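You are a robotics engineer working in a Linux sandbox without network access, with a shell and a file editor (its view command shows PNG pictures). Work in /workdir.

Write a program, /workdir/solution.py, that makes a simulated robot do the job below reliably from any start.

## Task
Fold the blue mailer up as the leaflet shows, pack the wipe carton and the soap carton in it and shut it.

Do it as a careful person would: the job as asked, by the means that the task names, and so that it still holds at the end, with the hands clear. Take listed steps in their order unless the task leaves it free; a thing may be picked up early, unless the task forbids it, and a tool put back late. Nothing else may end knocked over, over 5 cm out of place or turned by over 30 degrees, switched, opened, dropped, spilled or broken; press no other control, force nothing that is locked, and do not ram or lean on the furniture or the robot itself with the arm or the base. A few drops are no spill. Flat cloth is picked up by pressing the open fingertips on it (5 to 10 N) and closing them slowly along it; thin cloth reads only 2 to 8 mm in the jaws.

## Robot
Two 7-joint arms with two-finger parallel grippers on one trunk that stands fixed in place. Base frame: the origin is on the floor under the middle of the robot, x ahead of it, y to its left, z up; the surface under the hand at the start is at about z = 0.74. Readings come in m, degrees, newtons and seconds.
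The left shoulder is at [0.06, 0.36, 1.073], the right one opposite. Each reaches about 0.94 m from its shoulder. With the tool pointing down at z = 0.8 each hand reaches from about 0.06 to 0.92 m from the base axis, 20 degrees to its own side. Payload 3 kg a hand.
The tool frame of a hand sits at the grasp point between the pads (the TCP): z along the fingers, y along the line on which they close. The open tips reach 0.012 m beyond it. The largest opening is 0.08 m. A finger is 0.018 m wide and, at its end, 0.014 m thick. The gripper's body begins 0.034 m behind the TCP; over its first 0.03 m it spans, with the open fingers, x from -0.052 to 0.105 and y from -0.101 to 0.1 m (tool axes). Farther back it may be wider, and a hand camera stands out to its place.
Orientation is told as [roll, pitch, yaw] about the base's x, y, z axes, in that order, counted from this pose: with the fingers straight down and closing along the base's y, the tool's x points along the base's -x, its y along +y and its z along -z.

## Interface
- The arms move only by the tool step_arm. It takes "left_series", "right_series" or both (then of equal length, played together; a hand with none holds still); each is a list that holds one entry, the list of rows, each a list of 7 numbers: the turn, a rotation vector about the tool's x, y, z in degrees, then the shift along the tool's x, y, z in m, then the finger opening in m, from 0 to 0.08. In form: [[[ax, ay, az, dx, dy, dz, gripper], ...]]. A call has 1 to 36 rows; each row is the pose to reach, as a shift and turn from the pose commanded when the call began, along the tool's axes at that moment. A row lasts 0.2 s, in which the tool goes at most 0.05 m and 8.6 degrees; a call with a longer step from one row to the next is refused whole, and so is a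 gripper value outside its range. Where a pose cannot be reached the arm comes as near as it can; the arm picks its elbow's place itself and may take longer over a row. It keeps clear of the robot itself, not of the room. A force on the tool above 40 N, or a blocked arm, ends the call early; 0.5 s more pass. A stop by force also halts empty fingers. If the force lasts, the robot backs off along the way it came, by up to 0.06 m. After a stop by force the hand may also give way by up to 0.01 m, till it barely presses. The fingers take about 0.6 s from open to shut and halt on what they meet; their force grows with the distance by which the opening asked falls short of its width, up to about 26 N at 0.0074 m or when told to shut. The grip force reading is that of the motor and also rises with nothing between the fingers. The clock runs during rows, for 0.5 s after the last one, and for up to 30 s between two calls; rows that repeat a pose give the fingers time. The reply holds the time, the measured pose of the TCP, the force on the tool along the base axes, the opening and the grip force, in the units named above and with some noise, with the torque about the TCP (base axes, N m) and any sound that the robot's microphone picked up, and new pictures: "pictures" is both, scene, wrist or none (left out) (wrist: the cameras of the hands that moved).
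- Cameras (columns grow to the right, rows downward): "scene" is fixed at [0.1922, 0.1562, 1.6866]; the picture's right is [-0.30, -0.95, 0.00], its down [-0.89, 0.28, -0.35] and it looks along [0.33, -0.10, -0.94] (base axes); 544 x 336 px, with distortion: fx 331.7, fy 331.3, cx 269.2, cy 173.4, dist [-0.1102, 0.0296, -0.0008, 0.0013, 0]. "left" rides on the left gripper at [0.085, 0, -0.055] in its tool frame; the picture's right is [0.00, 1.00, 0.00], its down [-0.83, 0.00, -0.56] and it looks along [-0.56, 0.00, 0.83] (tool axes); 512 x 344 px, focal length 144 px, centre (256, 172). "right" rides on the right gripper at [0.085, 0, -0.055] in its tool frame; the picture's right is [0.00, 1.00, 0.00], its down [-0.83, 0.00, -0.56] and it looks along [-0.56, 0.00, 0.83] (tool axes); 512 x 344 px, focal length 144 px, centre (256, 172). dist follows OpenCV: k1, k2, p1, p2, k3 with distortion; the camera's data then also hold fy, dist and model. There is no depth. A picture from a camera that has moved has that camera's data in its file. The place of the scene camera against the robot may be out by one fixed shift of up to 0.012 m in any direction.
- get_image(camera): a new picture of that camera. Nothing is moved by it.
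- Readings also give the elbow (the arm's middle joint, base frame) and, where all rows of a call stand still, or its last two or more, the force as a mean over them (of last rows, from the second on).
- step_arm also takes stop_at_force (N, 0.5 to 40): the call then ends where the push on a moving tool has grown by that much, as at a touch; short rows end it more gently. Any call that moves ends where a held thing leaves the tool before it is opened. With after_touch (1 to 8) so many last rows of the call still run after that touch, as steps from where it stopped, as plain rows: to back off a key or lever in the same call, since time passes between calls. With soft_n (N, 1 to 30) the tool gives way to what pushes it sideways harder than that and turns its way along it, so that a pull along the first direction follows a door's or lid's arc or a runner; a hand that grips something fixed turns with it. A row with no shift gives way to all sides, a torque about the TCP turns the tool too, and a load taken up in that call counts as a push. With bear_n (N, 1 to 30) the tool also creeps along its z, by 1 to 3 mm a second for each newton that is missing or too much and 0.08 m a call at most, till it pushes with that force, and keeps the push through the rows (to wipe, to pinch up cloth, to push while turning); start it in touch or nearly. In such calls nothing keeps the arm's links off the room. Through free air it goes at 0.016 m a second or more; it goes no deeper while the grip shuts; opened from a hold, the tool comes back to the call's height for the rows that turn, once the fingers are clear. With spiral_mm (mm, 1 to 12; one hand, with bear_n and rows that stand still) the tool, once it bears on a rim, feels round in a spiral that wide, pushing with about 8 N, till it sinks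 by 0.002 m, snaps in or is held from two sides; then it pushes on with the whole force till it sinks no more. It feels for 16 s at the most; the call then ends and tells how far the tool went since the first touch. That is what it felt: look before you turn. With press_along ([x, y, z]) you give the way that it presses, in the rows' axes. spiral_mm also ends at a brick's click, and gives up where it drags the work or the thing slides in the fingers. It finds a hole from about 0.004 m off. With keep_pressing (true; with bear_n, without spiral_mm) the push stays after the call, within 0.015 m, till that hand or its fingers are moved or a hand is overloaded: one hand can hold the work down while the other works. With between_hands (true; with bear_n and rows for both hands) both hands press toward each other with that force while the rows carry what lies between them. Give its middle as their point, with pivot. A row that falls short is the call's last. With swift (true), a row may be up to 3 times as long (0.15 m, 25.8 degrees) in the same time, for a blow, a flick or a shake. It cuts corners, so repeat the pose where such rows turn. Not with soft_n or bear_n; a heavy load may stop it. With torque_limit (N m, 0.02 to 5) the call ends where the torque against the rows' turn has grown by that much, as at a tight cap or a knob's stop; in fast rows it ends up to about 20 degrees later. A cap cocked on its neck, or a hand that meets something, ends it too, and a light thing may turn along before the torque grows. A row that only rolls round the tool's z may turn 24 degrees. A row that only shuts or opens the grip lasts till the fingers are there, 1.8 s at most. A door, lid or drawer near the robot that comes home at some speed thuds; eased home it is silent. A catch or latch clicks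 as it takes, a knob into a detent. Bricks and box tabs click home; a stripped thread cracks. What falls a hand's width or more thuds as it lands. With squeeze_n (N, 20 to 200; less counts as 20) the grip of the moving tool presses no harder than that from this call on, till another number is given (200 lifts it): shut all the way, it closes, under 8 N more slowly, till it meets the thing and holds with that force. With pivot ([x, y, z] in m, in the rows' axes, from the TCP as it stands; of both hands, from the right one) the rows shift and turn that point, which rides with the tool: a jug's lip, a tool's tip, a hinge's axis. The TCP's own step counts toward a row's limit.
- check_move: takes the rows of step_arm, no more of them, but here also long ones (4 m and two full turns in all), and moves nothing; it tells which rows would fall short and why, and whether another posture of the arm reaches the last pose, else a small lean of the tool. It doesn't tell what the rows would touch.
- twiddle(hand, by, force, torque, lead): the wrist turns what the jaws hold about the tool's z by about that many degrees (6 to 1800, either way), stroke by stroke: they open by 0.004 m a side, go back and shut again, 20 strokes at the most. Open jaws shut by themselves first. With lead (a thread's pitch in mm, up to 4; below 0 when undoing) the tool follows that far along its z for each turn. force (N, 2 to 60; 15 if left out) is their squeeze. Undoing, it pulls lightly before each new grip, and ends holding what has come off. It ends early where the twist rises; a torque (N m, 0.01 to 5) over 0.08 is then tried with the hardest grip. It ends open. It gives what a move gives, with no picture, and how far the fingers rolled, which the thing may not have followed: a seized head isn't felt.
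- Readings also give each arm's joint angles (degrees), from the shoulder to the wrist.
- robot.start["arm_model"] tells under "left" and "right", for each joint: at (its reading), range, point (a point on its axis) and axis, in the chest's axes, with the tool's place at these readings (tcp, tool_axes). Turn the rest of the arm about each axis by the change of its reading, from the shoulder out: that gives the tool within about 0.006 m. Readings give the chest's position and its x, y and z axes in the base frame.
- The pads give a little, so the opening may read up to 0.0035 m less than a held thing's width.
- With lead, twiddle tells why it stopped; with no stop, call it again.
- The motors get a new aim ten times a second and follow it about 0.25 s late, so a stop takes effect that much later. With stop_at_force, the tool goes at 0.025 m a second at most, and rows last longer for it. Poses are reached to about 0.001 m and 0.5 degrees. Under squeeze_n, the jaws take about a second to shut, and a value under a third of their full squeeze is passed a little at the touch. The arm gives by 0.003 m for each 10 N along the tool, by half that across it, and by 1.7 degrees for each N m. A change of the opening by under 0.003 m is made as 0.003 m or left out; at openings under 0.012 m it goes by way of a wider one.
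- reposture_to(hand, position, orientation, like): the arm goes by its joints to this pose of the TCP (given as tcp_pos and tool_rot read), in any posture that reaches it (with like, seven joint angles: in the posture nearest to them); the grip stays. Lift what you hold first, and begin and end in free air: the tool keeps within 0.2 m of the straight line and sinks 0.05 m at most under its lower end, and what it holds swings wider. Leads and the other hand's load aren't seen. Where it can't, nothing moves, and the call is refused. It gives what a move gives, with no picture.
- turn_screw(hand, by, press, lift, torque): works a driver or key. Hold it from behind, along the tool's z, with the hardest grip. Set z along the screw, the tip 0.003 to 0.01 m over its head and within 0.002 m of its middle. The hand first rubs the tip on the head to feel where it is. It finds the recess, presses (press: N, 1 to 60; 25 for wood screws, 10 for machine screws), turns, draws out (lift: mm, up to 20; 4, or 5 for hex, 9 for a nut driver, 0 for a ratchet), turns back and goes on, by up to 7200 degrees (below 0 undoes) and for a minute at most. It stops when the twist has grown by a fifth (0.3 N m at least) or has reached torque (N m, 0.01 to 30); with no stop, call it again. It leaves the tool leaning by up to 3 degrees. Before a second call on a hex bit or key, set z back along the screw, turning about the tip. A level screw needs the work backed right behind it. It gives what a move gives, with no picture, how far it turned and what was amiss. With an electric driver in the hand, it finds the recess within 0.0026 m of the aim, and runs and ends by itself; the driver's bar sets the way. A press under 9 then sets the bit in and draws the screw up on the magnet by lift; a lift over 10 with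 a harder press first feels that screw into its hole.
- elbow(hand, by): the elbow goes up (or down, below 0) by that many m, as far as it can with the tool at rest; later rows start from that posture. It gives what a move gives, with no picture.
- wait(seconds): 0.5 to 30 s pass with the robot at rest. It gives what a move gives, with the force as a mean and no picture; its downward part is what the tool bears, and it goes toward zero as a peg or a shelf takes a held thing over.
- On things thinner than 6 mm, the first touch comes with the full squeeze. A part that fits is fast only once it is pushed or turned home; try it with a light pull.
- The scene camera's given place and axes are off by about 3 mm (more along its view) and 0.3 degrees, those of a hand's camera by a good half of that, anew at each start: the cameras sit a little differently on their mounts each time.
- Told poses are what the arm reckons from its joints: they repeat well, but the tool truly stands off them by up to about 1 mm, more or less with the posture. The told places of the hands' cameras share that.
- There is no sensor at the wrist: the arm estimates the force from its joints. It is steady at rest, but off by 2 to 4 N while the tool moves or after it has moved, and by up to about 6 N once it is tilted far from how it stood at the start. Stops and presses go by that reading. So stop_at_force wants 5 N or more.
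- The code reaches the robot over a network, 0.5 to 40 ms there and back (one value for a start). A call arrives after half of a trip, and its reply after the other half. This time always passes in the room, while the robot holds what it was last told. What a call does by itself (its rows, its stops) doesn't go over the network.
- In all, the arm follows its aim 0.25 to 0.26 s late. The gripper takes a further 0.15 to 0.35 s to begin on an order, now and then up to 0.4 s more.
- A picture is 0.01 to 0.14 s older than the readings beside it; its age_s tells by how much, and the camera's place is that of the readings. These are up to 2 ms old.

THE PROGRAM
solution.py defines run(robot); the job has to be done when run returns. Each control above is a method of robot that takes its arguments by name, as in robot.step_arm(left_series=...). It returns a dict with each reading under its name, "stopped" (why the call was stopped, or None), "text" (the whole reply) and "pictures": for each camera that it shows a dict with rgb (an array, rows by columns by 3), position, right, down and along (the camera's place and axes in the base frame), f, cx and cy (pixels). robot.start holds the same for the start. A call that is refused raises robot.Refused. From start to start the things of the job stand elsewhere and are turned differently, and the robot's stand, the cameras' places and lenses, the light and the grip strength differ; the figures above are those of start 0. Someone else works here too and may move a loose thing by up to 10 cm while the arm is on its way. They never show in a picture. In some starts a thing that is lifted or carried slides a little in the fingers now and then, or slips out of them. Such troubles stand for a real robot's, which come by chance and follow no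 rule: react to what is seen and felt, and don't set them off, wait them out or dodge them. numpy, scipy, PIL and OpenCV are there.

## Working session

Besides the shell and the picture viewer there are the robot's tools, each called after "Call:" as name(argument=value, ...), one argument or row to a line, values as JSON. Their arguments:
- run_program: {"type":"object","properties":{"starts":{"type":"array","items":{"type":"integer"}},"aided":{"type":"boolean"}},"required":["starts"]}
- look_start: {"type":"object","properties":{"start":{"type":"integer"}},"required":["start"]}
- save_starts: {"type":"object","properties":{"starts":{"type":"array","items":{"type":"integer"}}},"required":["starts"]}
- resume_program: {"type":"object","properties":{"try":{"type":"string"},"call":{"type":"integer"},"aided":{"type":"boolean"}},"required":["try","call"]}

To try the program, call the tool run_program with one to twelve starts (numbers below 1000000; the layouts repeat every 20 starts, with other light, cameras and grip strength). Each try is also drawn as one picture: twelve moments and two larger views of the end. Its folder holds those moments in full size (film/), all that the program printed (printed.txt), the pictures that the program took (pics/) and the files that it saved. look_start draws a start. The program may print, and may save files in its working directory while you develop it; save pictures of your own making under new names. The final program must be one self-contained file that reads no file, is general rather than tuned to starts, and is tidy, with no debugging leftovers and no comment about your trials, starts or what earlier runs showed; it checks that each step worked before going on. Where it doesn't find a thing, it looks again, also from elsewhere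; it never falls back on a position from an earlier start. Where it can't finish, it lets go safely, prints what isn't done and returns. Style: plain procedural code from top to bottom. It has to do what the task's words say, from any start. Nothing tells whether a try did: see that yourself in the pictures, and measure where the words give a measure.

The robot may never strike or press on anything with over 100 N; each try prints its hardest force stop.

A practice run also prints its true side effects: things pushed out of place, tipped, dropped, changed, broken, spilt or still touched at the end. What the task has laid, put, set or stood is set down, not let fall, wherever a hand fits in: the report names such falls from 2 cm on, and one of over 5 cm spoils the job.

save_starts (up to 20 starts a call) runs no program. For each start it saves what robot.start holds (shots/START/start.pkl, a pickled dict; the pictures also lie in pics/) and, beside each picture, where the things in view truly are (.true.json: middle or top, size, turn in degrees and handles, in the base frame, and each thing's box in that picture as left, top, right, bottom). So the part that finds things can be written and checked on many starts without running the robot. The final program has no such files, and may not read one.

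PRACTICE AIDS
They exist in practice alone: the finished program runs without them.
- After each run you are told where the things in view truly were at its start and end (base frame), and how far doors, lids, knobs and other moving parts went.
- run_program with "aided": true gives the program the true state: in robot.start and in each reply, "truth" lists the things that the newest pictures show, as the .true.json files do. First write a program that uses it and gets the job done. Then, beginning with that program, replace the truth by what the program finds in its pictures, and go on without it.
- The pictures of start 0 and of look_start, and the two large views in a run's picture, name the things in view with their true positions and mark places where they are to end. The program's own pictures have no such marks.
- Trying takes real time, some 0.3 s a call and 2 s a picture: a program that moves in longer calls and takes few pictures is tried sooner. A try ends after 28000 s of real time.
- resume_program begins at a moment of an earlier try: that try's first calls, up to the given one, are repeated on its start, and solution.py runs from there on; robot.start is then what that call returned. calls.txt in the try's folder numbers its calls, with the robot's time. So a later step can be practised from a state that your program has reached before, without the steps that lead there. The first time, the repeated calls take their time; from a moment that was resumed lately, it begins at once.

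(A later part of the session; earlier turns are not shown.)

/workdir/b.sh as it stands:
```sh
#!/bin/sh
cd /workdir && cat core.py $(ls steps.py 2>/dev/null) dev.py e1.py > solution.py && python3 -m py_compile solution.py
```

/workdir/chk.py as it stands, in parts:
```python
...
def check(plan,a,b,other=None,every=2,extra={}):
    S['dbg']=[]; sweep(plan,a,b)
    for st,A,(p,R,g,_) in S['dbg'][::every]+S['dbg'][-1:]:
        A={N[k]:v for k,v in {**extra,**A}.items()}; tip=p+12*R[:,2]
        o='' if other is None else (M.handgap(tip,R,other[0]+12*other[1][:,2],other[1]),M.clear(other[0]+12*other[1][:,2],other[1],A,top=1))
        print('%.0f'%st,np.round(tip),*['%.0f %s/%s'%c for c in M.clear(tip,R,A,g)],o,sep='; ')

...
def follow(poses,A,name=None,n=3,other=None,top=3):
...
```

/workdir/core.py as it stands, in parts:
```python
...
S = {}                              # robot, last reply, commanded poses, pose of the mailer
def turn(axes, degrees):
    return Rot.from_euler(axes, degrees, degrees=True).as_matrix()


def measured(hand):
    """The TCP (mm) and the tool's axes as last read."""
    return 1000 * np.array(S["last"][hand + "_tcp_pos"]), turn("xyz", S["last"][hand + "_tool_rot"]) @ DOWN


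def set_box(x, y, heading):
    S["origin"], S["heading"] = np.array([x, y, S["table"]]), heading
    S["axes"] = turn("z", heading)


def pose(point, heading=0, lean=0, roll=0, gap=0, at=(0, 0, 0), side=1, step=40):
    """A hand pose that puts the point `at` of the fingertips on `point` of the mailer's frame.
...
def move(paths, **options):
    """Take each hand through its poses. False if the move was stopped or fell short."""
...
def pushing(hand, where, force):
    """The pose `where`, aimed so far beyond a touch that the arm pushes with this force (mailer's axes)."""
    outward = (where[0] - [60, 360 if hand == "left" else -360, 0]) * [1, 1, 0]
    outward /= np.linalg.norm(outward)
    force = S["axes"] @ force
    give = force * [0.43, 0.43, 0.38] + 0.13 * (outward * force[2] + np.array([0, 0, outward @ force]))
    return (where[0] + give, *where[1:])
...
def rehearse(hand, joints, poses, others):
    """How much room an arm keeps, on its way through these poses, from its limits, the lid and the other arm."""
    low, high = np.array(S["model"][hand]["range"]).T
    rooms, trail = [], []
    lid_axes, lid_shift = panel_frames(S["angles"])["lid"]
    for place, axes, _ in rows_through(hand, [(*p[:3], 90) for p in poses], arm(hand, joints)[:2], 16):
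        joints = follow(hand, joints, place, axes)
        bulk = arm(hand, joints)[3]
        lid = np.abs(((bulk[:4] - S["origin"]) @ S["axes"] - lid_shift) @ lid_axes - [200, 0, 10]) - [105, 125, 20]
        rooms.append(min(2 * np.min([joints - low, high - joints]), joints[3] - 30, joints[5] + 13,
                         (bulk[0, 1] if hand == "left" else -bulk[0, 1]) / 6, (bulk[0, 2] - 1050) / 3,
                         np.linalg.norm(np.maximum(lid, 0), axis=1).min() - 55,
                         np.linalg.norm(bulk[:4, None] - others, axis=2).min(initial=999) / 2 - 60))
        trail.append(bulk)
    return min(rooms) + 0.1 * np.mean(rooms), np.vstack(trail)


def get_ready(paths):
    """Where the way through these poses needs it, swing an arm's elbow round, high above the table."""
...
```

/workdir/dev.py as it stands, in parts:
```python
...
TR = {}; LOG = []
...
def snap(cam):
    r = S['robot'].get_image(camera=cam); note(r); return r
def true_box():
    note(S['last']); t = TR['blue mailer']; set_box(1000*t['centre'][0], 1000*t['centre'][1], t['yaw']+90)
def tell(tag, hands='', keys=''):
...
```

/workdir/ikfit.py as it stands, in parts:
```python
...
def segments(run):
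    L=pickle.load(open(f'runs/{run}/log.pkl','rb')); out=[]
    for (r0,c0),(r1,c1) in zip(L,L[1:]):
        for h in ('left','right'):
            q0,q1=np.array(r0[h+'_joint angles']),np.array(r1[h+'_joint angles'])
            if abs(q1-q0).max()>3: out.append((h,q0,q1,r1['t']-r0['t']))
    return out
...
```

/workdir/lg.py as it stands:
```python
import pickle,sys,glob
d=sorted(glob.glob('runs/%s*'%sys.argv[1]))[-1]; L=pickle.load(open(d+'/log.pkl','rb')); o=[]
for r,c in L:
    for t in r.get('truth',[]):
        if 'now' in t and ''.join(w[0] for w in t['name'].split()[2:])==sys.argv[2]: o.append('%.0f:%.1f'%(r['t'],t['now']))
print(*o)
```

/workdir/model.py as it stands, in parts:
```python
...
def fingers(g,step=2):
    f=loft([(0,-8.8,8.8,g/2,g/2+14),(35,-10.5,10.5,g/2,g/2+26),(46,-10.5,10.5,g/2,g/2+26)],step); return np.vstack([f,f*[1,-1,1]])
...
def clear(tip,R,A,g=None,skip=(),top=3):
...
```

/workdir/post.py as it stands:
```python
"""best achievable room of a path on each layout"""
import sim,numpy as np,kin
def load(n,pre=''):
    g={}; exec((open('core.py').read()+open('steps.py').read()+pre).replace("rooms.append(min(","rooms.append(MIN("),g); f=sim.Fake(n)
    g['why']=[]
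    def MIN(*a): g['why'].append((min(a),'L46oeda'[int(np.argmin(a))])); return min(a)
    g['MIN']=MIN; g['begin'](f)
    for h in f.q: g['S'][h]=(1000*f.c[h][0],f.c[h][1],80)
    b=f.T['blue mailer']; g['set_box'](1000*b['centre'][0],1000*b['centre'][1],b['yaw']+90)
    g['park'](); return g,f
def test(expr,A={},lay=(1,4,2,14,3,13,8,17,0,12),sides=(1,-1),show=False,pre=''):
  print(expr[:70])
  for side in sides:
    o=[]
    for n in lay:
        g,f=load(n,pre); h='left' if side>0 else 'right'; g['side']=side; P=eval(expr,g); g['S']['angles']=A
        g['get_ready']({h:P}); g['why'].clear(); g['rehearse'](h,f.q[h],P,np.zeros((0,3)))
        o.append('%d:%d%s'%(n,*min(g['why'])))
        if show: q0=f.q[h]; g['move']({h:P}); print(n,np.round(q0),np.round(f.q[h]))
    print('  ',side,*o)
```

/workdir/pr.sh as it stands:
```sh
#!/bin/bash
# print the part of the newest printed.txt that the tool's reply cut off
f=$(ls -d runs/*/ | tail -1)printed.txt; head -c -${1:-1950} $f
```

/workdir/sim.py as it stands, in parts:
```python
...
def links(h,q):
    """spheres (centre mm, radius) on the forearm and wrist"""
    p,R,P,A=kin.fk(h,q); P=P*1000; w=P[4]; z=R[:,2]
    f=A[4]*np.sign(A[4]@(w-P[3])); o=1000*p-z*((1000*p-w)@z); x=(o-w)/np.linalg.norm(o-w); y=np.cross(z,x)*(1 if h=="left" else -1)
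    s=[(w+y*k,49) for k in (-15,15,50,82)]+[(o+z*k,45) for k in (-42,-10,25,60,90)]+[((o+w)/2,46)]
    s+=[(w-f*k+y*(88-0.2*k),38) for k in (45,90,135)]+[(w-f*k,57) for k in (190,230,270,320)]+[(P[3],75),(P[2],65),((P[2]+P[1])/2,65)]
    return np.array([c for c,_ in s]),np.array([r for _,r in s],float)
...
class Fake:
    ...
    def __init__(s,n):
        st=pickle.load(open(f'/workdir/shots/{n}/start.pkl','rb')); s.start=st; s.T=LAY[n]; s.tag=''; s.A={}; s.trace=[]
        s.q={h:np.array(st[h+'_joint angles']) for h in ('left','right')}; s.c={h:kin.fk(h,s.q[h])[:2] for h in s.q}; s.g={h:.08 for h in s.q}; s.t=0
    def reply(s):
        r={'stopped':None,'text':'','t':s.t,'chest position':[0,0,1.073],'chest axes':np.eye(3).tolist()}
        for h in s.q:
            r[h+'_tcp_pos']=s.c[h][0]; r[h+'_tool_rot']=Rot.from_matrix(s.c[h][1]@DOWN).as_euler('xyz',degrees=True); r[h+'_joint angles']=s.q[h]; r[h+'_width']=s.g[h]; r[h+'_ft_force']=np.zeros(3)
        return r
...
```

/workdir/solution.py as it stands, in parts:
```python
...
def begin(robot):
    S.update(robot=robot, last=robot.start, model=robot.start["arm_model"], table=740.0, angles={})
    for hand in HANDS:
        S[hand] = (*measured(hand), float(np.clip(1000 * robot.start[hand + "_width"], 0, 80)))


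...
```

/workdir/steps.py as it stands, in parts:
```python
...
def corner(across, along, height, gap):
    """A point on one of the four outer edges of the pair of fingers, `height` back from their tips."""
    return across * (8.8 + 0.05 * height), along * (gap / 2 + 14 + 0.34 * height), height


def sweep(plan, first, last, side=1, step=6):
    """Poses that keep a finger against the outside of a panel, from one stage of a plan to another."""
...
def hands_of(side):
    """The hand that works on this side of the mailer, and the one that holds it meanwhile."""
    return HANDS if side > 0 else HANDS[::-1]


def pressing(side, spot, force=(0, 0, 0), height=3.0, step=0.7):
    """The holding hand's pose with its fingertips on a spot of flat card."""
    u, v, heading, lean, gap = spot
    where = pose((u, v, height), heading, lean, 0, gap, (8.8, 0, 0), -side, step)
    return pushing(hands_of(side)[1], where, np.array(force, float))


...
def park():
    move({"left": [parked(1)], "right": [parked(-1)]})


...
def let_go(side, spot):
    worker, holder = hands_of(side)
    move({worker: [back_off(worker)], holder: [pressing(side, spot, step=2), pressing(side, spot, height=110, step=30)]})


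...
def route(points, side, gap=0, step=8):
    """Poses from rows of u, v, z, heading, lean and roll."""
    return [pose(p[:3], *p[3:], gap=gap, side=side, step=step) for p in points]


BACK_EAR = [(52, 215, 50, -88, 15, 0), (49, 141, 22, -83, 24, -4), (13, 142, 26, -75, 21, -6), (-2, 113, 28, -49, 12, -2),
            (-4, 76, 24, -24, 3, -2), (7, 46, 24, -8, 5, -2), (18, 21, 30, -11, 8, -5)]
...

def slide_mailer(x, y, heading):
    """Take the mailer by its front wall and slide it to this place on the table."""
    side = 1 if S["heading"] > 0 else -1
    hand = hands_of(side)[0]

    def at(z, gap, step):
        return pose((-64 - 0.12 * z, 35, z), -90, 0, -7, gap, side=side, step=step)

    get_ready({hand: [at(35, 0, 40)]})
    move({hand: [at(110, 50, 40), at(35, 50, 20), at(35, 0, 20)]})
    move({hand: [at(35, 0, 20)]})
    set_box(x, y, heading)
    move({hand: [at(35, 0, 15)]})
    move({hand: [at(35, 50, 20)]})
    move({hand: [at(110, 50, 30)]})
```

```bash
cd /workdir && python3 - <<'EOF'
s=open('steps.py').read()
a=s.index("BACK_EAR = "); b=s.index("def slide_mailer")
s=s[:a]+'''BACK_EAR = [(52, 215, 50, -88, 15, 0), (49, 141, 22, -83, 24, -4), (13, 142, 26, -75, 21, -6), (-2, 113, 29, -49, 12, -2),
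            (-4, 76, 31, -24, 3, -2), (7, 46, 29, -8, 5, -2), (18, 19, 28, -11, 7, -5)]
FRONT_EAR = [(-97, 160, 85, 0, 8, -4), (-93, 141, 15, -5, 17, -8), (-62, 148, 17, -3, 15, -11), (-42, 144, 21, -2, 8, -14),
             (-20, 126, 26, 0, 0, -12), (-12, 103, 25, 3, -3, -7), (-26, 71, 21, 10, -10, 0)]


def dwell(poses, seconds):
    return poses + poses[-1:] * int(5 * seconds)


def fold_ears(side, spot):
    worker, holder = hands_of(side)
    k = "lr"[side < 0]  # DEV
    back, front = route(BACK_EAR, side, 80), route(FRONT_EAR, side)
    get_ready({worker: back + front, holder: [pressing(side, spot)]})
    move({worker: route(BACK_EAR[:1], side, 80, 35),
          holder: [pressing(side, spot, height=60, step=40), pressing(side, spot, height=16, step=30)]})
    move({worker: back[1:2], holder: [pressing(side, spot, height=6, step=3), pressing(side, spot), pressing(side, spot, (0, 0, -16))]})
    move({worker: back[2:5]})
    tell("be", "lr", f"bw {k}be box")  # DEV
    move({worker: dwell(back[5:], 4.5)})
    tell("held", "lr", f"fw bw {k}be box")  # DEV
    move({worker: route(BACK_EAR[5:3:-1] + [(-8, 90, 34, -20, 3, -2)], side, 80, 12) + route([(-20, 100, 90, -10, 3, -2)], side, 80, 25)
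          + route(FRONT_EAR[:2], side, 0, 20)})
    tell("free", "", f"fw bw {k}be {k}fe box")  # DEV
    move({worker: front[2:4]})
    tell("fe", "lr", f"fw {k}fe box")  # DEV
    move({worker: dwell(front[4:], 4.5)})
    tell("held", "lr", f"fw bw {k}fe {k}be box")  # DEV
    move({worker: route(FRONT_EAR[5:3:-1] + [(-20, 150, 30, 0, 0, -10)], side, step=12)})
    let_go(side, spot)


'''+s[b:]
open('steps.py','w').write(s)
EOF
head -75 runs/030_start2/calls.txt | tail -20 | tr '\n' ';'
cat > e1.py <<'EOF'

def trial():
    set_box(437,-5,0); S['angles']=dict(back=80)
    fold_ears(1,(0,185,-90,14,75))
    park(); snap('right'); snap('left'); tell('C1','','fw bw lfe lbe box'); true_box()
    fold_ears(-1,(0,170,-90,14,75))
    park(); snap('right'); snap('left'); tell('C2','','fw bw lfe lbe rfe rbe box')
    print([(h[0],round(r)) for h,r,c in S['rooms']])
EOF
./b.sh
```

```text
56 132.8 s get_image;57 134.3 s step_arm;58 139.0 s reposture_to;59 140.3 s step_arm;60 144.2 s step_arm;61 145.0 s step_arm;62 146.5 s step_arm;63 148.0 s step_arm;64 149.1 s step_arm;65 151.6 s step_arm;66 151.6 s get_image;67 153.1 s step_arm;68 154.8 s reposture_to;69 156.2 s step_arm;70 158.1 s step_arm;71 163.0 s step_arm;72 164.5 s step_arm;73 166.2 s step_arm;74 167.8 s step_arm;75 169.1 s step_arm;
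```

Call:
resume_program(
  try="runs/030_start2",
  call=66,
  aided=true,
)

```text
start 2: the program ran to its end; ended at 180 s after 8 calls; force stops 0; side effects: mailer right inner is still touched; picture: runs/031_start2/film.png
truly, at the start (base frame, m): blue mailer middle [0.413, 0.049, 0.741], turned -89.0 degrees; wipe carton middle [0.625, 0.256, 0.749], turned 5.0 degrees; blue mailer inside top [0.417, 0.049, 0.743], turned -89.0 degrees; soap carton middle [0.554, -0.228, 0.749], turned -51.0 degrees; blue mailer left lid wing middle [0.603, 0.166, 0.741], turned to 0.0 degrees (shut 90.0, open 0.0); blue mailer left back ear middle [0.506, 0.178, 0.741], turned to 0.0 degrees (shut 90.0, open 0.0); blue mailer left wall top middle [0.411, 0.219, 0.741], turned to 0.0 degrees (shut 90.0, open 0.0); blue mailer left inner wall middle [0.411, 0.253, 0.741], turned to 0.0 degrees (shut 90.0, open 0.0); blue mailer left outer wall middle [0.412, 0.184, 0.741], turned to 0.0 degrees (shut 90.0, open 0.0); blue mailer lid middle [0.603, 0.051, 0.741], turned to 0.0 degrees (shut 90.0, open 0.0); blue mailer back wall middle [0.509, 0.05, 0.741], turned to -0.0 degrees (shut 90.0, open 0.0); yellow t-shirt middle [0.521, 0.45, 0.772], its own corners (two of the hem, then the upper outer ends) [[0.442, 0.445, 0.741], [0.514, 0.454, 0.741], [0.57, 0.351, 0.741], [0.466, 0.526, 0.741]], the middle of its top edge [0.605, 0.427, 0.745], 20% lying open; blue mailer tuck flap middle [0.693, 0.052, 0.741], turned to -0.0 degrees (shut 90.0, open 0.0); blue mailer left front ear middle [0.318, 0.177, 0.741], turned to -0.0 degrees (shut 90.0, open 0.0); mailer leaflet middle [0.835, 0.014, 0.873], turned -92.0 degrees; blue mailer right lid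 wing middle [0.605, -0.065, 0.741], turned to 0.0 degrees (shut 90.0, open 0.0)
truly, at the end (base frame, m): blue mailer middle [0.436, -0.005, 0.742], turned -90.0 degrees; wipe carton middle [0.625, 0.256, 0.749], turned 5.0 degrees; blue mailer inside top [0.44, -0.005, 0.743], turned -90.0 degrees; soap carton middle [0.554, -0.228, 0.749], turned -51.0 degrees; blue mailer right wall top middle [0.437, -0.175, 0.741], turned to -0.4 degrees (shut 90.0, open 0.0); blue mailer right inner wall middle [0.437, -0.21, 0.741], turned to 0.4 degrees (shut 90.0, open 0.0); blue mailer right outer wall middle [0.437, -0.14, 0.742], turned to -0.0 degrees (shut 90.0, open 0.0); blue mailer left front ear middle [0.366, 0.123, 0.771], turned to -1.1 degrees (shut 90.0, open 0.0); blue mailer right front ear middle [0.367, -0.134, 0.771], turned to -1.2 degrees (shut 90.0, open 0.0); blue mailer right back ear middle [0.51, -0.134, 0.77], turned to -1.1 degrees (shut 90.0, open 0.0); blue mailer left wall top middle [0.436, 0.164, 0.742], turned to -0.3 degrees (shut 90.0, open 0.0); blue mailer left outer wall middle [0.436, 0.13, 0.742], turned to 0.0 degrees (shut 90.0, open 0.0); blue mailer left inner wall middle [0.436, 0.199, 0.742], turned to 0.3 degrees (shut 90.0, open 0.0); blue mailer left back ear middle [0.482, 0.099, 0.779], turned to 81.5 degrees (shut 90.0, open 0.0); blue mailer right lid wing middle [0.537, -0.121, 0.863], turned to 1.3 degrees (shut 90.0, open 0.0); blue mailer front wall middle [0.367, -0.006, 0.772], turned to 79.3 degrees (shut 90.0, open 0.0)
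truly, parts that move: blue mailer left lid wing turns from 90 (shut) to 0 (open) degrees: 0 at the start, 0 to 0 on the way, 0 at the end; blue mailer left back ear turns from 90 (shut) to 0 (open) degrees: 0 at the start, -1.2 to 142.2 on the way, 81.5 at the end; blue mailer left wall top turns from 90 (shut) to 0 (open) degrees: 0 at the start, -0.3 to 0 on the way, -0.3 at the end; blue mailer left inner wall turns from 90 (shut) to 0 (open) degrees: 0 at the start, 0 to 0.3 on the way, 0.3 at the end; blue mailer left outer wall turns from 90 (shut) to 0 (open) degrees: 0 at the start, 0 to 0.1 on the way, 0 at the end; blue mailer lid turns from 90 (shut) to 0 (open) degrees: 0 at the start, 0 to 1.3 on the way, 0.1 at the end; blue mailer back wall turns from 90 (shut) to 0 (open) degrees: -0 at the start, -0 to 80.5 on the way, 74 at the end; blue mailer tuck flap turns from 90 (shut) to 0 (open) degrees: -0 at the start, -0 to 1.5 on the way, 1.4 at the end
be L [-3.9 76.3 31.1] e [0.1 0.3 0.1] F [-1  3  0] w80.0 R [   0.3 -175.7    5.3] e [2.2 1.6 6.2] F [ 3  2 18] w74.9 bw=80.5 lbe=80.2 box [-1  0  2] 0.0 0
held L [17.1 19.3 28.3] e [-0.9  0.3  0.3] F [ 0  1 -1] w80.0 R [   0.2 -175.7    5.3] e [2.1 1.6 6.2] F [ 3  0 18] w74.9 fw=79.3 bw=74.0 lbe=142.2 box [-1  0  2] 0.0 0
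!! left hand out of reach, approached as far as the arm can: row 18 (row 18: joint 7 at its end (1 is at the shoulder); short by 0.007 m and 1.0 degrees)
STOPPED L [-95.6 152.3  56.4] e [0. 0. 0.] F [-1  2  0] w0.0 R [   0.2 -175.8    5.3] e [2.1 1.5 6.2] F [ 3  1 17] w74.9
```

```bash
cd /workdir && cat > cmp.py <<'EOF'
"""replay a logged try on the stand-in robot and compare joints"""
import sim,pickle,sys,numpy as np,kin
run,prev,k=sys.argv[1],sys.argv[2],int(sys.argv[3])
L=pickle.load(open(f'runs/{run}/log.pkl','rb')); r0=pickle.load(open(f'runs/{prev}/log.pkl','rb'))[k][0]
f=sim.Fake(2)
for h in f.q: f.q[h]=np.array(r0[h+'_joint angles']); f.c[h]=kin.fk(h,f.q[h])[:2]
am=f.start['arm_model']; f.start=f.reply(); f.start['arm_model']=am
g={}; exec(open(f'runs/{run}/solution.py').read(),g); it=iter(L)
def move(p,**o):
    g['_move'](p,**o); r=next(it,None)
    if r is None: sys.exit()
    print(r[0]['t'],*[x for h in f.q for x in (np.round(r[0][h+'_joint angles']).astype(int),np.round(r[0][h+'_joint angles']-f.q[h]).astype(int))])
g['move']=move; g['tell']=g['snap']=g['true_box']=lambda *a:None
g['run'](f)
EOF
python3 cmp.py 031_start2 030_start2 7; python3 - <<'EOF'
exec(open('/workdir/chk.py').read())
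FE=[(-97, 160, 85, -25, 8, 0), (-96, 141, 15, -25, 18, -2), (-64, 149, 17, -25, 17, -5), (-43, 146, 21, -25, 12, -10),
             (-20, 126, 26, -25, 5, -11), (-11, 103, 27, -22, 0, -6), (-24, 72, 23, -12, -9, -4)]
follow(route(FE,1),dict(fw=84,bw=74,lbe=82),'lfe',2)
EOF
```

```text
153.1 [-87  65 119 142 -53  87 -29] [0 0 0 0 0 0 1] [ 72 -16 -60 155 -24  36 -57] [0 0 0 0 0 0 0]
155.9 [-84  64  97 150 -71  71 -25] [0 0 0 0 0 0 0] [ 72 -16 -60 155 -24  36 -57] [0 0 0 0 0 0 0]
158.5 [-72  74  73 140 -86  53 -25] [0 0 0 0 0 1 0] [  72   28  -40  145   82   29 -133] [0 0 0 0 0 0 0]
162.8 [-64  83  68 135 -90  47 -18] [ 0  1  0  0 -1  1  0] [  70   30  -38  144   86   29 -136] [ 1 -1 -1  0 -1  0  1]
166.3 [-46  78  74 136 -95  67  66] [ 0  1  0  0 -1  1  0] [  70   30  -38  144   86   29 -136] [ 1 -1 -1  0 -2  0  1]
172.8 [-37  80  74 129 -99  65  82] [ 0  1  0  0 -1  1  0] [  70   30  -38  144   86   29 -136] [ 0 -1 -1  0 -2  0  1]
180.1 [  13   11    9  156 -100    0  119] [ 75 -60 -57  -3  26 -58  19] [  70   30  -38  144   86   29 -136] [ 0 -1 -1  0 -1  0  1]
None; [-97. 160.  85.]; 128 body/table; 129 cam/table; 140 block/table; 
None; [-96. 150.  50.]; 43 fing/fw; 85 cam/table; 90 body/table; 
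None; [-96. 141.  15.]; 18 block/lfe; 21 body/lfe; 22 fing/low; 
2; [-80. 145.  16.]; 12 body/lfe; 14 fing/low; 16 block/lfe; 
17; [-64. 149.  17.]; 10 body/lfe; 10 fing/low; 11 fing/lwt; 
27; [-53. 147.  19.]; 9 body/lfe; 11 body/fw; 12 fing/low; 
42; [-43. 146.  21.]; 11 body/lfe; 14 body/fw; 14 fing/low; 
67; [-31. 136.  23.]; 12 body/lfe; 14 body/fw; 17 fing/low; 
84; [-20. 126.  26.]; 14 body/lfe; 20 fing/low; 20 body/fw; 
98; [-15. 115.  26.]; 13 body/lfe; 15 block/lbe; 15 fing/lbe; 
109; [-11. 103.  27.]; 7 fing/lbe; 11 block/lbe; 13 body/lfe; 
130; [-17.  88.  25.]; 11 body/lbe; 13 fing/lbe; 14 body/lfe; 
145; [-24.  72.  23.]; 12 body/lbe; 17 body/lfe; 18 fing/base; 
```

```bash
cd /workdir && python3 - <<'EOF'
import sim,numpy as np,kin
qr=[70,30,-38,144,86,29,-136]
c2,r2=sim.links('right',qr); print(np.round(c2[[0,3,4,10,13,17]]))
for ql in ([-37,80,74,129,-99,65,82],[-62,71,66,159,-126,58,100],[13,11,9,156,-100,0,119],[-52.0, 57.7, 64.8, 145.2, -90.4, 39.7, 86.3]):
    c1,r1=sim.links('left',ql); D=np.linalg.norm(c1[:,None]-c2,axis=2)-r1[:,None]-r2
    print(ql,round(D.min()),np.round(c1[[0,3,17]]).tolist())
exec(open('cmp.py').read().replace("sys.argv[1],sys.argv[2],int(sys.argv[3])","'031_start2','030_start2',7").replace("if r is None: sys.exit()","if r is None:\n        for t in f.trace[-34:]: print(np.round(t[1]['left']),np.round(kin.fk('left',t[1]['left'])[0],3))\n        sys.exit()").replace("    print(r[0]['t']","    (r[0]['t']"))
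EOF
```

```text
[[ 363. -183.  969.]
 [ 432. -118.  986.]
 [ 435. -245.  998.]
 [ 415. -114. 1027.]
 [ 309. -149. 1149.]
 [ 181. -176. 1314.]]
[-37, 80, 74, 129, -99, 65, 82] 57 [[451.0, 121.0, 981.0], [354.0, 127.0, 970.0], [359.0, 486.0, 1105.0]]
[-62, 71, 66, 159, -126, 58, 100] 226 [[326.0, 253.0, 959.0], [237.0, 278.0, 929.0], [272.0, 598.0, 1144.0]]
[13, 11, 9, 156, -100, 0, 119] 212 [[358.0, 236.0, 1016.0], [278.0, 286.0, 994.0], [194.0, 316.0, 1368.0]]
[-52.0, 57.7, 64.8, 145.2, -90.4, 39.7, 86.3] 188 [[415.0, 253.0, 966.0], [318.0, 247.0, 964.0], [295.0, 539.0, 1212.0]]
[ -54.   75.   71.  141. -101.   58.   45.] [0.4 0.1 0.8]
[ -51.   75.   72.  140. -100.   60.   51.] [0.4 0.1 0.8]
[-49.  76.  73. 139. -98.  62.  56.] [0.4 0.1 0.8]
[-47.  76.  73. 137. -96.  64.  61.] [0.4 0.1 0.8]
[-45.  76.  74. 136. -94.  66.  66.] [0.4 0.1 0.8]
[-44.  77.  74. 135. -95.  66.  70.] [0.4 0.1 0.8]
[-43.  77.  74. 134. -95.  66.  75.] [0.4 0.1 0.8]
[-41.  77.  74. 133. -96.  66.  80.] [0.4 0.  0.8]
[-40.  77.  74. 132. -96.  67.  84.] [0.4 0.  0.8]
[-38.  78.  73. 130. -97.  66.  83.] [0.4 0.  0.8]
[-37.  79.  73. 129. -99.  64.  82.] [0.5 0.  0.8]
[-39.  78.  73. 131. -97.  66.  84.] [0.4 0.  0.8]
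[-42.  77.  74. 133. -96.  66.  78.] [0.4 0.1 0.8]
[-43.  77.  74. 135. -95.  66.  72.] [0.4 0.1 0.8]
[-45.  76.  74. 136. -94.  66.  66.] [0.4 0.1 0.8]
[-47.  76.  74. 137. -94.  66.  67.] [0.4 0.1 0.8]
[-48.  75.  74. 138. -94.  66.  69.] [0.4 0.1 0.8]
[-50.  74.  77. 140. -92.  67.  72.] [0.4 0.1 0.8]
[-52.  73.  80. 141. -90.  68.  75.] [0.4 0.1 0.8]
[-53.  72.  83. 143. -87.  69.  78.] [0.4 0.1 0.8]
[-57.  72.  83. 147. -89.  68.  82.] [0.4 0.1 0.8]
[-60.  71.  83. 151. -91.  67.  85.] [0.4 0.1 0.8]
[-64.  71.  83. 155. -94.  66.  88.] [0.4 0.1 0.8]
[-67.  70.  84. 159. -96.  65.  91.] [0.4 0.1 0.8]
[-71.  69.  84. 162. -98.  65.  93.] [0.3 0.2 0.8]
[ -69.   69.   79.  162. -105.   63.   95.] [0.3 0.2 0.8]
[ -67.   70.   75.  162. -112.   61.   97.] [0.3 0.1 0.8]
[ -64.   70.   70.  161. -119.   59.   99.] [0.3 0.1 0.8]
[ -62.   71.   66.  159. -126.   58.  100.] [0.3 0.1 0.8]
[ -63.   72.   66.  158. -125.   56.   98.] [0.4 0.1 0.8]
[ -64.   72.   66.  156. -123.   54.   96.] [0.4 0.1 0.8]
[ -65.   73.   66.  154. -118.   52.   92.] [0.4 0.1 0.8]
[ -65.   73.   67.  152. -115.   51.   90.] [0.4 0.1 0.8]
[ -65.   74.   67.  151. -110.   50.   87.] [0.4 0.1 0.8]
```

```bash
cd /workdir && python3 - <<'EOF'
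s=open('steps.py').read()
a=s.index("FRONT_EAR = "); b=s.index("def dwell")
s=s[:a]+'''FRONT_EAR = [(-95, 145, 80, -25, 5, 0), (-95, 141, 18, -25, 13, 0), (-64, 149, 18, -25, 16, -3), (-43, 146, 21, -25, 12, -10),
             (-20, 126, 27, -25, 5, -11), (-12, 103, 26, -22, 0, -6), (-24, 72, 22, -12, -9, -4)]


'''+s[b:]
open('steps.py','w').write(s)
s=open('core.py').read()
s=s.replace('''                         np.linalg.norm(np.maximum(lid''','''                         np.hypot(bulk[2:4, 0] - 60, np.abs(bulk[2:4, 1]) - 360).min() / 2 - 80,
                         np.linalg.norm(np.maximum(lid''')
open('core.py','w').write(s)
EOF
sed -i "s/'L46oeda'/'L46oesda'/" post.py; ./b.sh
```

```text
(no output)
```

Call:
resume_program(
  try="runs/030_start2",
  call=66,
  aided=true,
)

```text
start 2: the program ran to its end; ended at 241 s after 30 calls; force stops 0; side effects: none; picture: runs/032_start2/film.png
truly, at the start (base frame, m): blue mailer middle [0.413, 0.049, 0.741], turned -89.0 degrees; wipe carton middle [0.625, 0.256, 0.749], turned 5.0 degrees; blue mailer inside top [0.417, 0.049, 0.743], turned -89.0 degrees; soap carton middle [0.554, -0.228, 0.749], turned -51.0 degrees; blue mailer left lid wing middle [0.603, 0.166, 0.741], turned to 0.0 degrees (shut 90.0, open 0.0); blue mailer left back ear middle [0.506, 0.178, 0.741], turned to 0.0 degrees (shut 90.0, open 0.0); blue mailer left wall top middle [0.411, 0.219, 0.741], turned to 0.0 degrees (shut 90.0, open 0.0); blue mailer left inner wall middle [0.411, 0.253, 0.741], turned to 0.0 degrees (shut 90.0, open 0.0); blue mailer left outer wall middle [0.412, 0.184, 0.741], turned to 0.0 degrees (shut 90.0, open 0.0); blue mailer lid middle [0.603, 0.051, 0.741], turned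 to 0.0 degrees (shut 90.0, open 0.0); blue mailer back wall middle [0.509, 0.05, 0.741], turned to -0.0 degrees (shut 90.0, open 0.0); yellow t-shirt middle [0.521, 0.45, 0.772], its own corners (two of the hem, then the upper outer ends) [[0.442, 0.445, 0.741], [0.514, 0.454, 0.741], [0.57, 0.351, 0.741], [0.466, 0.526, 0.741]], the middle of its top edge [0.605, 0.427, 0.745], 20% lying open; blue mailer tuck flap middle [0.693, 0.052, 0.741], turned to -0.0 degrees (shut 90.0, open 0.0); blue mailer left front ear middle [0.318, 0.177, 0.741], turned to -0.0 degrees (shut 90.0, open 0.0); mailer leaflet middle [0.835, 0.014, 0.873], turned -92.0 degrees; blue mailer right lid wing middle [0.605, -0.065, 0.741], turned to 0.0 degrees (shut 90.0, open 0.0)
truly, at the end (base frame, m): blue mailer middle [0.438, -0.005, 0.742], turned -90.0 degrees; wipe carton middle [0.625, 0.256, 0.749], turned 5.0 degrees; blue mailer inside top [0.442, -0.005, 0.743], turned -90.0 degrees; soap carton middle [0.554, -0.228, 0.749], turned -51.0 degrees; blue mailer left lid wing middle [0.537, 0.11, 0.863], turned to 0.0 degrees (shut 90.0, open 0.0); blue mailer right lid wing middle [0.537, -0.121, 0.863], turned to 1.2 degrees (shut 90.0, open 0.0); blue mailer left inner wall middle [0.438, 0.199, 0.742], turned to 0.3 degrees (shut 90.0, open 0.0); blue mailer right inner wall middle [0.438, -0.209, 0.742], turned to 0.3 degrees (shut 90.0, open 0.0); blue mailer left wall top middle [0.438, 0.165, 0.742], turned to -0.0 degrees (shut 90.0, open 0.0); blue mailer right wall top middle [0.438, -0.175, 0.742], turned to -0.3 degrees (shut 90.0, open 0.0); blue mailer left back ear middle [0.483, 0.099, 0.779], turned to 82.0 degrees (shut 90.0, open 0.0); blue mailer left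 front ear middle [0.393, 0.099, 0.778], turned to 82.0 degrees (shut 90.0, open 0.0); blue mailer right front ear middle [0.393, -0.109, 0.778], turned to 81.6 degrees (shut 90.0, open 0.0); blue mailer right back ear middle [0.483, -0.109, 0.779], turned to 82.6 degrees (shut 90.0, open 0.0); blue mailer left outer wall middle [0.438, 0.13, 0.742], turned to -0.0 degrees (shut 90.0, open 0.0); blue mailer right outer wall middle [0.438, -0.14, 0.742], turned to 0.4 degrees (shut 90.0, open 0.0)
truly, parts that move: blue mailer left lid wing turns from 90 (shut) to 0 (open) degrees: 0 at the start, 0 to 0 on the way, 0 at the end; blue mailer left back ear turns from 90 (shut) to 0 (open) degrees: 0 at the start, -1.1 to 143 on the way, 82 at the end; blue mailer left wall top turns from 90 (shut) to 0 (open) degrees: 0 at the start, -0.3 to 0 on the way, -0 at the end; blue mailer left inner wall turns from 90 (shut) to 0 (open) degrees: 0 at the start, 0 to 0.3 on the way, 0.3 at the end; blue mailer left outer wall turns from 90 (shut) to 0 (open) degrees: 0 at the start, 0 to 0.3 on the way, -0 at the end; blue mailer lid turns from 90 (shut) to 0 (open) degrees: 0 at the start, 0 to 0.1 on the way, 0.1 at the end; blue mailer back wall turns from 90 (shut) to 0 (open) degrees: -0 at the start, -0 to 81.6 on the way, 73.6 at the end; blue mailer tuck flap turns from 90 (shut) to 0 (open) degrees: -0 at the start, -0 to 1.4 on the way, 1.3 at the end
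be L [-4.1 76.3 31.2] e [-0.1  0.3  0.2] F [0 3 0] w80.0 R [   0.  -176.3    5.2] e [1.9 1.  6.1] F [ 2  1 18] w74.9 bw=81.2 lbe=80.0 box [-1  0  2] 0.0 0
held L [17.6 19.7 27.8] e [-0.5  0.7 -0.2] F [-1  2  0] w80.0 R [   0.  -176.3    5.2] e [1.9 1.  6.1] F [ 2  0 18] w74.9 fw=79.3 bw=75.0 lbe=143.0 box [-1  0  2] 0.0 0
free fw=79.3 bw=75.0 lbe=82.1 lfe=-1.2 box [-1  0  2] 0.0 0
fe L [-43.7 146.3  21.4] e [-0.7  0.3  0.4] F [-3  2  0] w0.0 R [   0.  -176.7    5.2] e [1.9 0.6 6.1] F [ 1  0 18] w74.9 fw=82.0 lfe=38.3 box [ 1 -1  2] 0.0 0
held L [-24.6  72.1  22.6] e [-0.6  0.1  0.6] F [2 2 0] w0.0 R [  -0.1 -176.7    5.2] e [1.8 0.6 6.1] F [ 2  0 18] w74.9 fw=78.6 bw=73.0 lfe=143.1 lbe=82.0 box [ 1 -1  2] 0.0 0
C1 fw=78.6 bw=73.0 lfe=82.1 lbe=82.0 box [ 1 -1  2] 0.0 0
be L [ -0.5 161.8   5.1] e [ 1.3 -0.6  6. ] F [ 2  0 16] w74.7 R [ -4.6 -75.8  31.3] e [-0.6  0.2  0.3] F [ 1 -1 -1] w80.0 bw=81.6 rbe=80.7 box [-2  0  2] -1.0 0
held L [ -0.5 161.8   5.1] e [ 1.3 -0.6  6. ] F [ 2  0 15] w74.7 R [ 17.7 -19.7  28.2] e [-0.3 -0.7  0.2] F [0 0 1] w80.0 fw=74.8 bw=74.4 rbe=144.0 box [-2  1  2] -1.0 0
free fw=72.2 bw=74.4 rbe=82.7 rfe=1.0 box [-2  1  2] 0.0 0
fe L [ -0.7 162.3   5.1] e [ 1.1 -0.1  6. ] F [ 1  1 15] w74.7 R [ -43.6 -146.5   21.1] e [-0.6 -0.5  0.1] F [0 1 0] w0.0 fw=81.6 rfe=39.3 box [0 1 2] 0.0 0
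held L [ -0.8 162.3   5.1] e [ 1.  -0.1  6. ] F [ 1  1 15] w74.7 R [-24.5 -72.1  22.1] e [-0.5 -0.1  0.1] F [ 2 -2  1] w0.0 fw=79.7 bw=73.6 rfe=142.2 rbe=82.6 box [0 1 2] 0.0 0
C2 fw=79.7 bw=73.6 lfe=82.0 lbe=82.0 rfe=81.6 rbe=82.6 box [0 1 2] 0.0 0
[('l', 22), ('r', 29), ('r', 23), ('l', 37)]
```

```bash
cd /workdir && python3 - <<'EOF'
s=open('steps.py').read()
s=s.replace("(7, 46, 29, -8, 5, -2), (18, 19, 28, -11, 7, -5)","(7, 46, 30, -8, 2, -2), (18, 19, 29, -11, 4, -5)").replace("(-4, 76, 31, -24, 3, -2)","(-4, 76, 32, -24, 2, -2)")
s+='''

SIDE_WALL = dict(creases=["outer+", "top+", "inner+"], corner=(-1, -1), gap=0, keys=[
    (3, 3, 0.3, 0.3, -14, 235, 4.5, -90, 0, 11),
    (12, 9, 3, 3, -14, 235, 4.5, -90, 12, 4),
    (25, 19, 6, 6, -14, 235, 5, -90, 18, 0),
    (45, 39, 6, 6, -14, 235, 8, -90, 15, 0),
    (60, 54, 6, 6, -14, 235, 18, -90, 10, 0)])


def pinching(side, z=40, gap=0, force=(0, 0, 0), step=20):
    """The holding hand's pose with the front wall between its fingers."""
    return pushing(hands_of(side)[1], pose((-64, 58, z), -90, 18, 0, gap, side=-side, step=step), np.array(force, float))


def roll_side_wall(side):
    worker, holder = hands_of(side)
    k = "lr"[side < 0]; keys = f"{k}ow {k}wt {k}iw"  # DEV
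    plan = SIDE_WALL
    *_, u, v, height, heading, _, roll = plan["keys"][0]
    face, gap = plan["corner"][0], plan["gap"]
    span = gap + 28
    skew = face * np.degrees(2.6 / span)
    across, along = turn("z", heading).T[:2]
    inward = -face * across
    edge = np.array([u, v, 0]) + span * along
    plan = dict(plan, keys=[(*r[:7], r[7] - skew * (i < 2), *r[8:]) for i, r in enumerate(plan["keys"])])

    def at(out, z, tilt=0.0, step=1.0):
        return pose(edge - out * inward + [0, 0, z], heading + skew, 2 * face, tilt, gap, corner(face, 1, 0, gap), side, step)

    over = route([(0, 150, 103, -45, 3, 0), (0, 112, 106, 0, 0, 0), (0, 92, 103, 0, 0, 0)], side) + route([(0, 95, 96, 0, 0, 0)], side, 25) \\
        + route([(0, 88, 80, 0, 0, 0), (0, 85, 60, 0, 0, 0), (0, 85, 40, 0, 0, 0), (0, 85, 26, 0, 0, 0)], side, 44, 5)
    get_ready({worker: sweep(plan, 3, 60, side)[::3] + over, holder: [pinching(side)]})
    move({worker: [at(8, 60, step=40), at(8, 14, step=30)], holder: [pinching(side, 90, 50, step=40), pinching(side, 40, 50)]})
    move({worker: [at(8, 2.5, -1, 4), at(5, 0.4, -1), at(-2, 0.4, -1)]})
    tell("nudge", k, "box")  # DEV
    force = 6 * inward * [1, side, 1]
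    set_box(*(S["origin"] + S["axes"] @ force * 2.5 / 6)[:2], S["heading"])
    move({holder: [pinching(side, 40, 0)]})
    move({holder: [pinching(side, 40, 0, -force - [0, 0, 10], 1)], worker: [pushing(worker, at(0, 0.4, -1, 0.6), force)]})
    tell("press", "lr", "fw box")  # DEV
    rise = 0.8 + span * np.sin(np.radians(roll))
    move({worker: [pushing(worker, at(0, rise, roll, 0.8), force + [0, 0, 1.5])]})
    tell("raised", k, keys + " box")  # DEV
    start = sweep(plan, 3, 40, side)
    fading = np.interp(np.linspace(0, 1, len(start)), [0.4, 1], [1, 0.3])
    move({worker: [pushing(worker, p, force * f) for p, f in zip(start, fading)] + sweep(plan, 40, 60, side)})
    tell("up", k, keys + " box")  # DEV
    for p in over:
        move({worker: [p]})
        tell("", k, keys + f" {k}be")  # DEV
    for gap in (32, 20, 12, 6, 0):
        move({worker: dwell(route([(0, min(99.6, 106.5 - gap / 2), 26, 0, 0, 0)], side, gap, 3), 0.4)})
        tell(gap, k, keys + " bw")  # DEV
    move({worker: dwell(route([(0, 99.6, 26, 0, 0, 0)], side, 40), 1) + route([(0, 99.6, 110, 0, 0, 0)], side, 40, 25)})
    move({holder: dwell([pinching(side, 40, 50)], 1) + [pinching(side, 100, 50)]})
    tell("free", "", keys + " fw bw box")  # DEV
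'''
open('steps.py','w').write(s)
EOF
cat > e1.py <<'EOF'

def trial():
    set_box(438,-5,0); S['angles']=dict(back=80)
    roll_side_wall(-1)
    park(); snap('right'); snap('left')
    print([(h[0],round(r)) for h,r,c in S['rooms']])
EOF
./b.sh; tail -1 runs/032_start2/calls.txt
python3 - <<'EOF'
exec(open('/workdir/chk.py').read())
o=pinching(1); A=dict(fw=90,bw=74,lbe=85,lfe=85,rbe=85,rfe=85)
print(M.clear(o[0]+12*o[1][:,2],o[1],A,50,top=4))
check(SIDE_WALL,3,60,o,5,{'back':80})
follow(route([(0, 150, 103, -45, 3, 0), (0, 112, 106, 0, 0, 0)],1),{**A,'lwt':6,'liw':6,'low':80},None,2,o)
follow(route([(0, 88, 80, 0, 0, 0),(0, 85, 26, 0, 0, 0)],1,44),{**A,'lwt':90,'liw':90,'low':90},None,2,o)
EOF
```

```text
96 240.5 s get_image
[(15.3, 'body', 'fw'), (19.7, 'body', 'rbe'), (20.3, 'body', 'rfe'), (23.5, 'fing', 'fw')]
3; [  2. 244.   6.]; 0 fing/liw; 31 body/liw; 32 body/table; (218, [(66.4, 'cam', 'table')])
22; [  2. 233.  42.]; -1 fing/liw; 38 body/liw; 71 cam/table; (226, [(66.4, 'cam', 'table')])
41; [  3. 210.  77.]; -1 fing/liw; 108 cam/table; 117 body/table; (206, [(66.4, 'cam', 'table')])
60; [  6. 177.  95.]; -2 fing/liw; 20 body/llw; 27 body/liw; (172, [(66.4, 'cam', 'table')])
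60; [  6. 177.  95.]; -2 fing/liw; 20 body/llw; 27 body/liw; (172, [(66.4, 'cam', 'table')])
None; [  0. 150. 103.]; 13 fing/liw; 16 body/liw; 25 block/liw; 103
None; [  0. 144. 103.]; 6 fing/liw; 16 body/liw; 25 block/liw; 90
None; [  0. 137. 104.]; -9 fing/liw; 17 body/liw; 25 block/liw; 79
None; [  0. 131. 104.]; -28 fing/liw; 18 body/liw; 26 block/liw; 72
None; [  0. 125. 105.]; -28 fing/liw; 18 body/liw; 26 block/liw; 67
None; [  0. 118. 105.]; -27 fing/liw; 19 body/liw; 26 block/liw; 60
None; [  0. 112. 106.]; -27 fing/liw; 20 body/liw; 26 block/liw; 58
None; [ 0. 88. 80.]; 15 fing/lwt; 16 fing/low; 20 fing/liw; 35
None; [ 0. 86. 53.]; 4 fing/low; 4 fing/lfe; 6 fing/lwt; 30
None; [ 0. 85. 26.]; -5 fing/lfe; 0 fing/lbe; 2 fing/low; 27
```

Call:
resume_program(
  try="runs/032_start2",
  call=96,
  aided=true,
)

```text
start 2: the program ran to its end; ended at 284 s after 24 calls; force stops 0; side effects: none; picture: runs/033_start2/film.png
truly, at the start (base frame, m): blue mailer middle [0.413, 0.049, 0.741], turned -89.0 degrees; wipe carton middle [0.625, 0.256, 0.749], turned 5.0 degrees; blue mailer inside top [0.417, 0.049, 0.743], turned -89.0 degrees; soap carton middle [0.554, -0.228, 0.749], turned -51.0 degrees; blue mailer left lid wing middle [0.603, 0.166, 0.741], turned to 0.0 degrees (shut 90.0, open 0.0); blue mailer left back ear middle [0.506, 0.178, 0.741], turned to 0.0 degrees (shut 90.0, open 0.0); blue mailer left wall top middle [0.411, 0.219, 0.741], turned to 0.0 degrees (shut 90.0, open 0.0); blue mailer left inner wall middle [0.411, 0.253, 0.741], turned to 0.0 degrees (shut 90.0, open 0.0); blue mailer left outer wall middle [0.412, 0.184, 0.741], turned to 0.0 degrees (shut 90.0, open 0.0); blue mailer lid middle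 [0.603, 0.051, 0.741], turned to 0.0 degrees (shut 90.0, open 0.0); blue mailer back wall middle [0.509, 0.05, 0.741], turned to -0.0 degrees (shut 90.0, open 0.0); yellow t-shirt middle [0.521, 0.45, 0.772], its own corners (two of the hem, then the upper outer ends) [[0.442, 0.445, 0.741], [0.514, 0.454, 0.741], [0.57, 0.351, 0.741], [0.466, 0.526, 0.741]], the middle of its top edge [0.605, 0.427, 0.745], 20% lying open; blue mailer tuck flap middle [0.693, 0.052, 0.741], turned to -0.0 degrees (shut 90.0, open 0.0); blue mailer left front ear middle [0.318, 0.177, 0.741], turned to -0.0 degrees (shut 90.0, open 0.0); mailer leaflet middle [0.835, 0.014, 0.873], turned -92.0 degrees; blue mailer right lid wing middle [0.605, -0.065, 0.741], turned to 0.0 degrees (shut 90.0, open 0.0)
truly, at the end (base frame, m): blue mailer middle [0.438, -0.001, 0.741], turned -90.0 degrees; wipe carton middle [0.625, 0.256, 0.749], turned 5.0 degrees; blue mailer inside top [0.442, -0.001, 0.743], turned -90.0 degrees; soap carton middle [0.554, -0.228, 0.749], turned -51.0 degrees; blue mailer left inner wall middle [0.437, 0.203, 0.742], turned to 0.3 degrees (shut 90.0, open 0.0); blue mailer right inner wall middle [0.439, -0.206, 0.742], turned to -1.2 degrees (shut 90.0, open 0.0); blue mailer left lid wing middle [0.542, 0.114, 0.862], turned to 0.0 degrees (shut 90.0, open 0.0); blue mailer right lid wing middle [0.543, -0.117, 0.862], turned to 1.2 degrees (shut 90.0, open 0.0); blue mailer right wall top middle [0.439, -0.171, 0.743], turned to -1.2 degrees (shut 90.0, open 0.0); blue mailer left wall top middle [0.437, 0.168, 0.742], turned to -0.0 degrees (shut 90.0, open 0.0); blue mailer left back ear middle [0.484, 0.103, 0.779], turned to 81.8 degrees (shut 90.0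, open 0.0); blue mailer left front ear middle [0.396, 0.102, 0.776], turned to 81.9 degrees (shut 90.0, open 0.0); blue mailer right front ear middle [0.397, -0.106, 0.776], turned to 81.6 degrees (shut 90.0, open 0.0); blue mailer right back ear middle [0.485, -0.105, 0.779], turned to 82.4 degrees (shut 90.0, open 0.0); blue mailer left outer wall middle [0.438, 0.134, 0.742], turned to 0.1 degrees (shut 90.0, open 0.0); blue mailer right outer wall middle [0.439, -0.136, 0.742], turned to 1.2 degrees (shut 90.0, open 0.0)
truly, parts that move: blue mailer left lid wing turns from 90 (shut) to 0 (open) degrees: 0 at the start, 0 to 0 on the way, 0 at the end; blue mailer left back ear turns from 90 (shut) to 0 (open) degrees: 0 at the start, -1.1 to 143 on the way, 81.8 at the end; blue mailer left wall top turns from 90 (shut) to 0 (open) degrees: 0 at the start, -0.3 to 0 on the way, -0 at the end; blue mailer left inner wall turns from 90 (shut) to 0 (open) degrees: 0 at the start, 0 to 0.3 on the way, 0.3 at the end; blue mailer left outer wall turns from 90 (shut) to 0 (open) degrees: 0 at the start, 0 to 0.3 on the way, 0.1 at the end; blue mailer lid turns from 90 (shut) to 0 (open) degrees: 0 at the start, -0.1 to 0.1 on the way, -0.1 at the end; blue mailer back wall turns from 90 (shut) to 0 (open) degrees: -0 at the start, -0 to 81.6 on the way, 71.3 at the end; blue mailer tuck flap turns from 90 (shut) to 0 (open) degrees: -0 at the start, -0 to 1.4 on the way, 1.3 at the end
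nudge R [   0.9 -243.6    1.1] e [ 0.1 -0.5  0.2] F [2 0 0] w0.0 box [0 1 2] 0.0 0
press L [-64.6  57.7  39.8] e [0.2 1.4 3. ] F [-1  6 12] w2.9 R [   0.3 -243.4    0.9] e [-0.5 -0.9 -0.3] F [ 1 -1  0] w0.0 fw=89.5 box [0 2 2] 0.0 0
raised R [   1.2 -243.2    4.5] e [-0.1 -0.7 -0. ] F [1 0 0] w0.0 row=1.6 rwt=0.5 riw=0.4 box [0 2 2] 0.0 0
up R [   6.5 -176.6   95.3] e [0.4 0.1 0.2] F [ 1 -1  1] w0.0 row=1.3 rwt=-1.3 riw=-1.3 box [0 0 2] 0.0 0
 R [  -0.2 -152.4  102.6] e [-0.2  0.1 -0.4] F [1 0 0] w0.0 row=1.3 rwt=-1.3 riw=-1.3 rbe=82.5
 R [   0.3 -114.7  106. ] e [ 0.3 -0.2  0. ] F [1 0 0] w0.0 row=1.3 rwt=-1.3 riw=-1.3 rbe=82.5
 R [  0.6 -95.2 102.5] e [ 0.6 -0.7 -0.5] F [1 0 1] w0.0 row=1.3 rwt=-1.3 riw=-1.3 rbe=82.5
 R [  0.7 -98.   95.9] e [ 0.7 -0.5 -0.1] F [1 0 2] w25.1 row=1.3 rwt=-1.3 riw=-1.3 rbe=82.5
 R [  0.3 -91.1  80. ] e [ 0.3 -0.6  0. ] F [0 1 1] w44.1 row=1.3 rwt=-1.3 riw=-1.3 rbe=82.5
 R [  0.9 -88.2  59.4] e [ 0.9 -0.7 -0.6] F [0 1 1] w44.1 row=1.3 rwt=-1.3 riw=-1.3 rbe=82.5
 R [  0.6 -88.1  39.5] e [ 0.6 -0.6 -0.5] F [1 1 1] w44.1 row=1.3 rwt=-1.3 riw=-1.3 rbe=82.5
 R [  0.7 -87.9  25.5] e [ 0.7 -0.4 -0.5] F [1 0 2] w44.1 row=1.3 rwt=-1.3 riw=-1.3 rbe=82.4
32 R [  0.1 -90.8  25.6] e [ 0.1 -0.3 -0.4] F [0 0 0] w31.9 row=1.3 rwt=-1.3 riw=-1.3 bw=71.4
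20 R [  0.7 -97.4  25.5] e [ 0.7 -0.9 -0.5] F [1 1 0] w19.9 row=1.3 rwt=-1.3 riw=-1.3 bw=71.4
12 R [  0.8 -99.8  25.5] e [ 0.8 -0.2 -0.5] F [1 1 1] w12.2 row=1.3 rwt=-1.3 riw=-1.3 bw=71.4
6 R [  0.7 -99.8  25.6] e [ 0.7 -0.2 -0.4] F [1 1 1] w6.3 row=1.3 rwt=-1.3 riw=-1.3 bw=71.4
0 R [  0.7 -99.7  25.6] e [ 0.7 -0.1 -0.4] F [1 1 1] w2.5 row=1.3 rwt=-1.3 riw=-1.3 bw=71.4
free row=1.2 rwt=-1.2 riw=-1.2 fw=79.8 bw=71.3 box [0 2 1] 0.0 0
[('r', 46), ('l', 39)]
```

```bash
cd /workdir && ./pr.sh
```

```text
(no output)
```

```bash
cd /workdir && python3 lg.py 033_start2 bw | head -c 600; python3 - <<'EOF'
s=open('steps.py').read()
a=s.index("    move({worker: [at(8, 2.5, -1, 4), at(5, 0.4, -1), at(-2, 0.4, -1)]})"); b=s.index('    tell("press", "lr", "fw box")')
s=s[:a]+'''    move({holder: [pinching(side, 40, 0)]})
    force = 6 * inward * [1, side, 1]
    move({holder: [pinching(side, 40, 0, -0.5 * force - [0, 0, 10], 1)], worker: [at(8, 2.5, -1, 4), at(6, 0.4, -1), at(2, 0.4, -1)]})
    for out in np.arange(0.5, -9, -1.5):
        move({worker: [at(out, 0.4, -1, 0.75)]})
        lag = (S[worker][0] - measured(worker)[0]) @ S["axes"] @ force / 6
        tell("feel %.1f %.1f" % (out, lag), k, "box")  # DEV
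        if lag > 1.7:
            break
    edge = edge - (out + lag) * inward
    shift = -(out + lag) * S["axes"] @ force / 6
    move({worker: [pushing(worker, at(0, 0.4, -1, 0.6), force)]})
'''+s[b:]
s=s.replace("    start = sweep(plan, 3, 40, side)\n","    start = [(p[0] + shift, *p[1:]) for p in sweep(plan, 3, 40, side)]\n")
s=s.replace('''    tell("up", k, keys + " box")  # DEV
''','''    tell("up", k, keys + " bw box")  # DEV
    if TR[k+'ow'] < 20: return  # DEV
''')
open('steps.py','w').write(s)
EOF
./b.sh
```

```text
243:73.6 246:73.6 247:71.5 249:71.4 251:71.4 258:71.4 260:71.4 262:71.4 263:71.4 264:71.4 265:71.4 267:71.4 268:71.4 269:71.4 270:71.4 272:71.4 273:71.4 274:71.4 276:71.4 279:71.4 281:71.3
```

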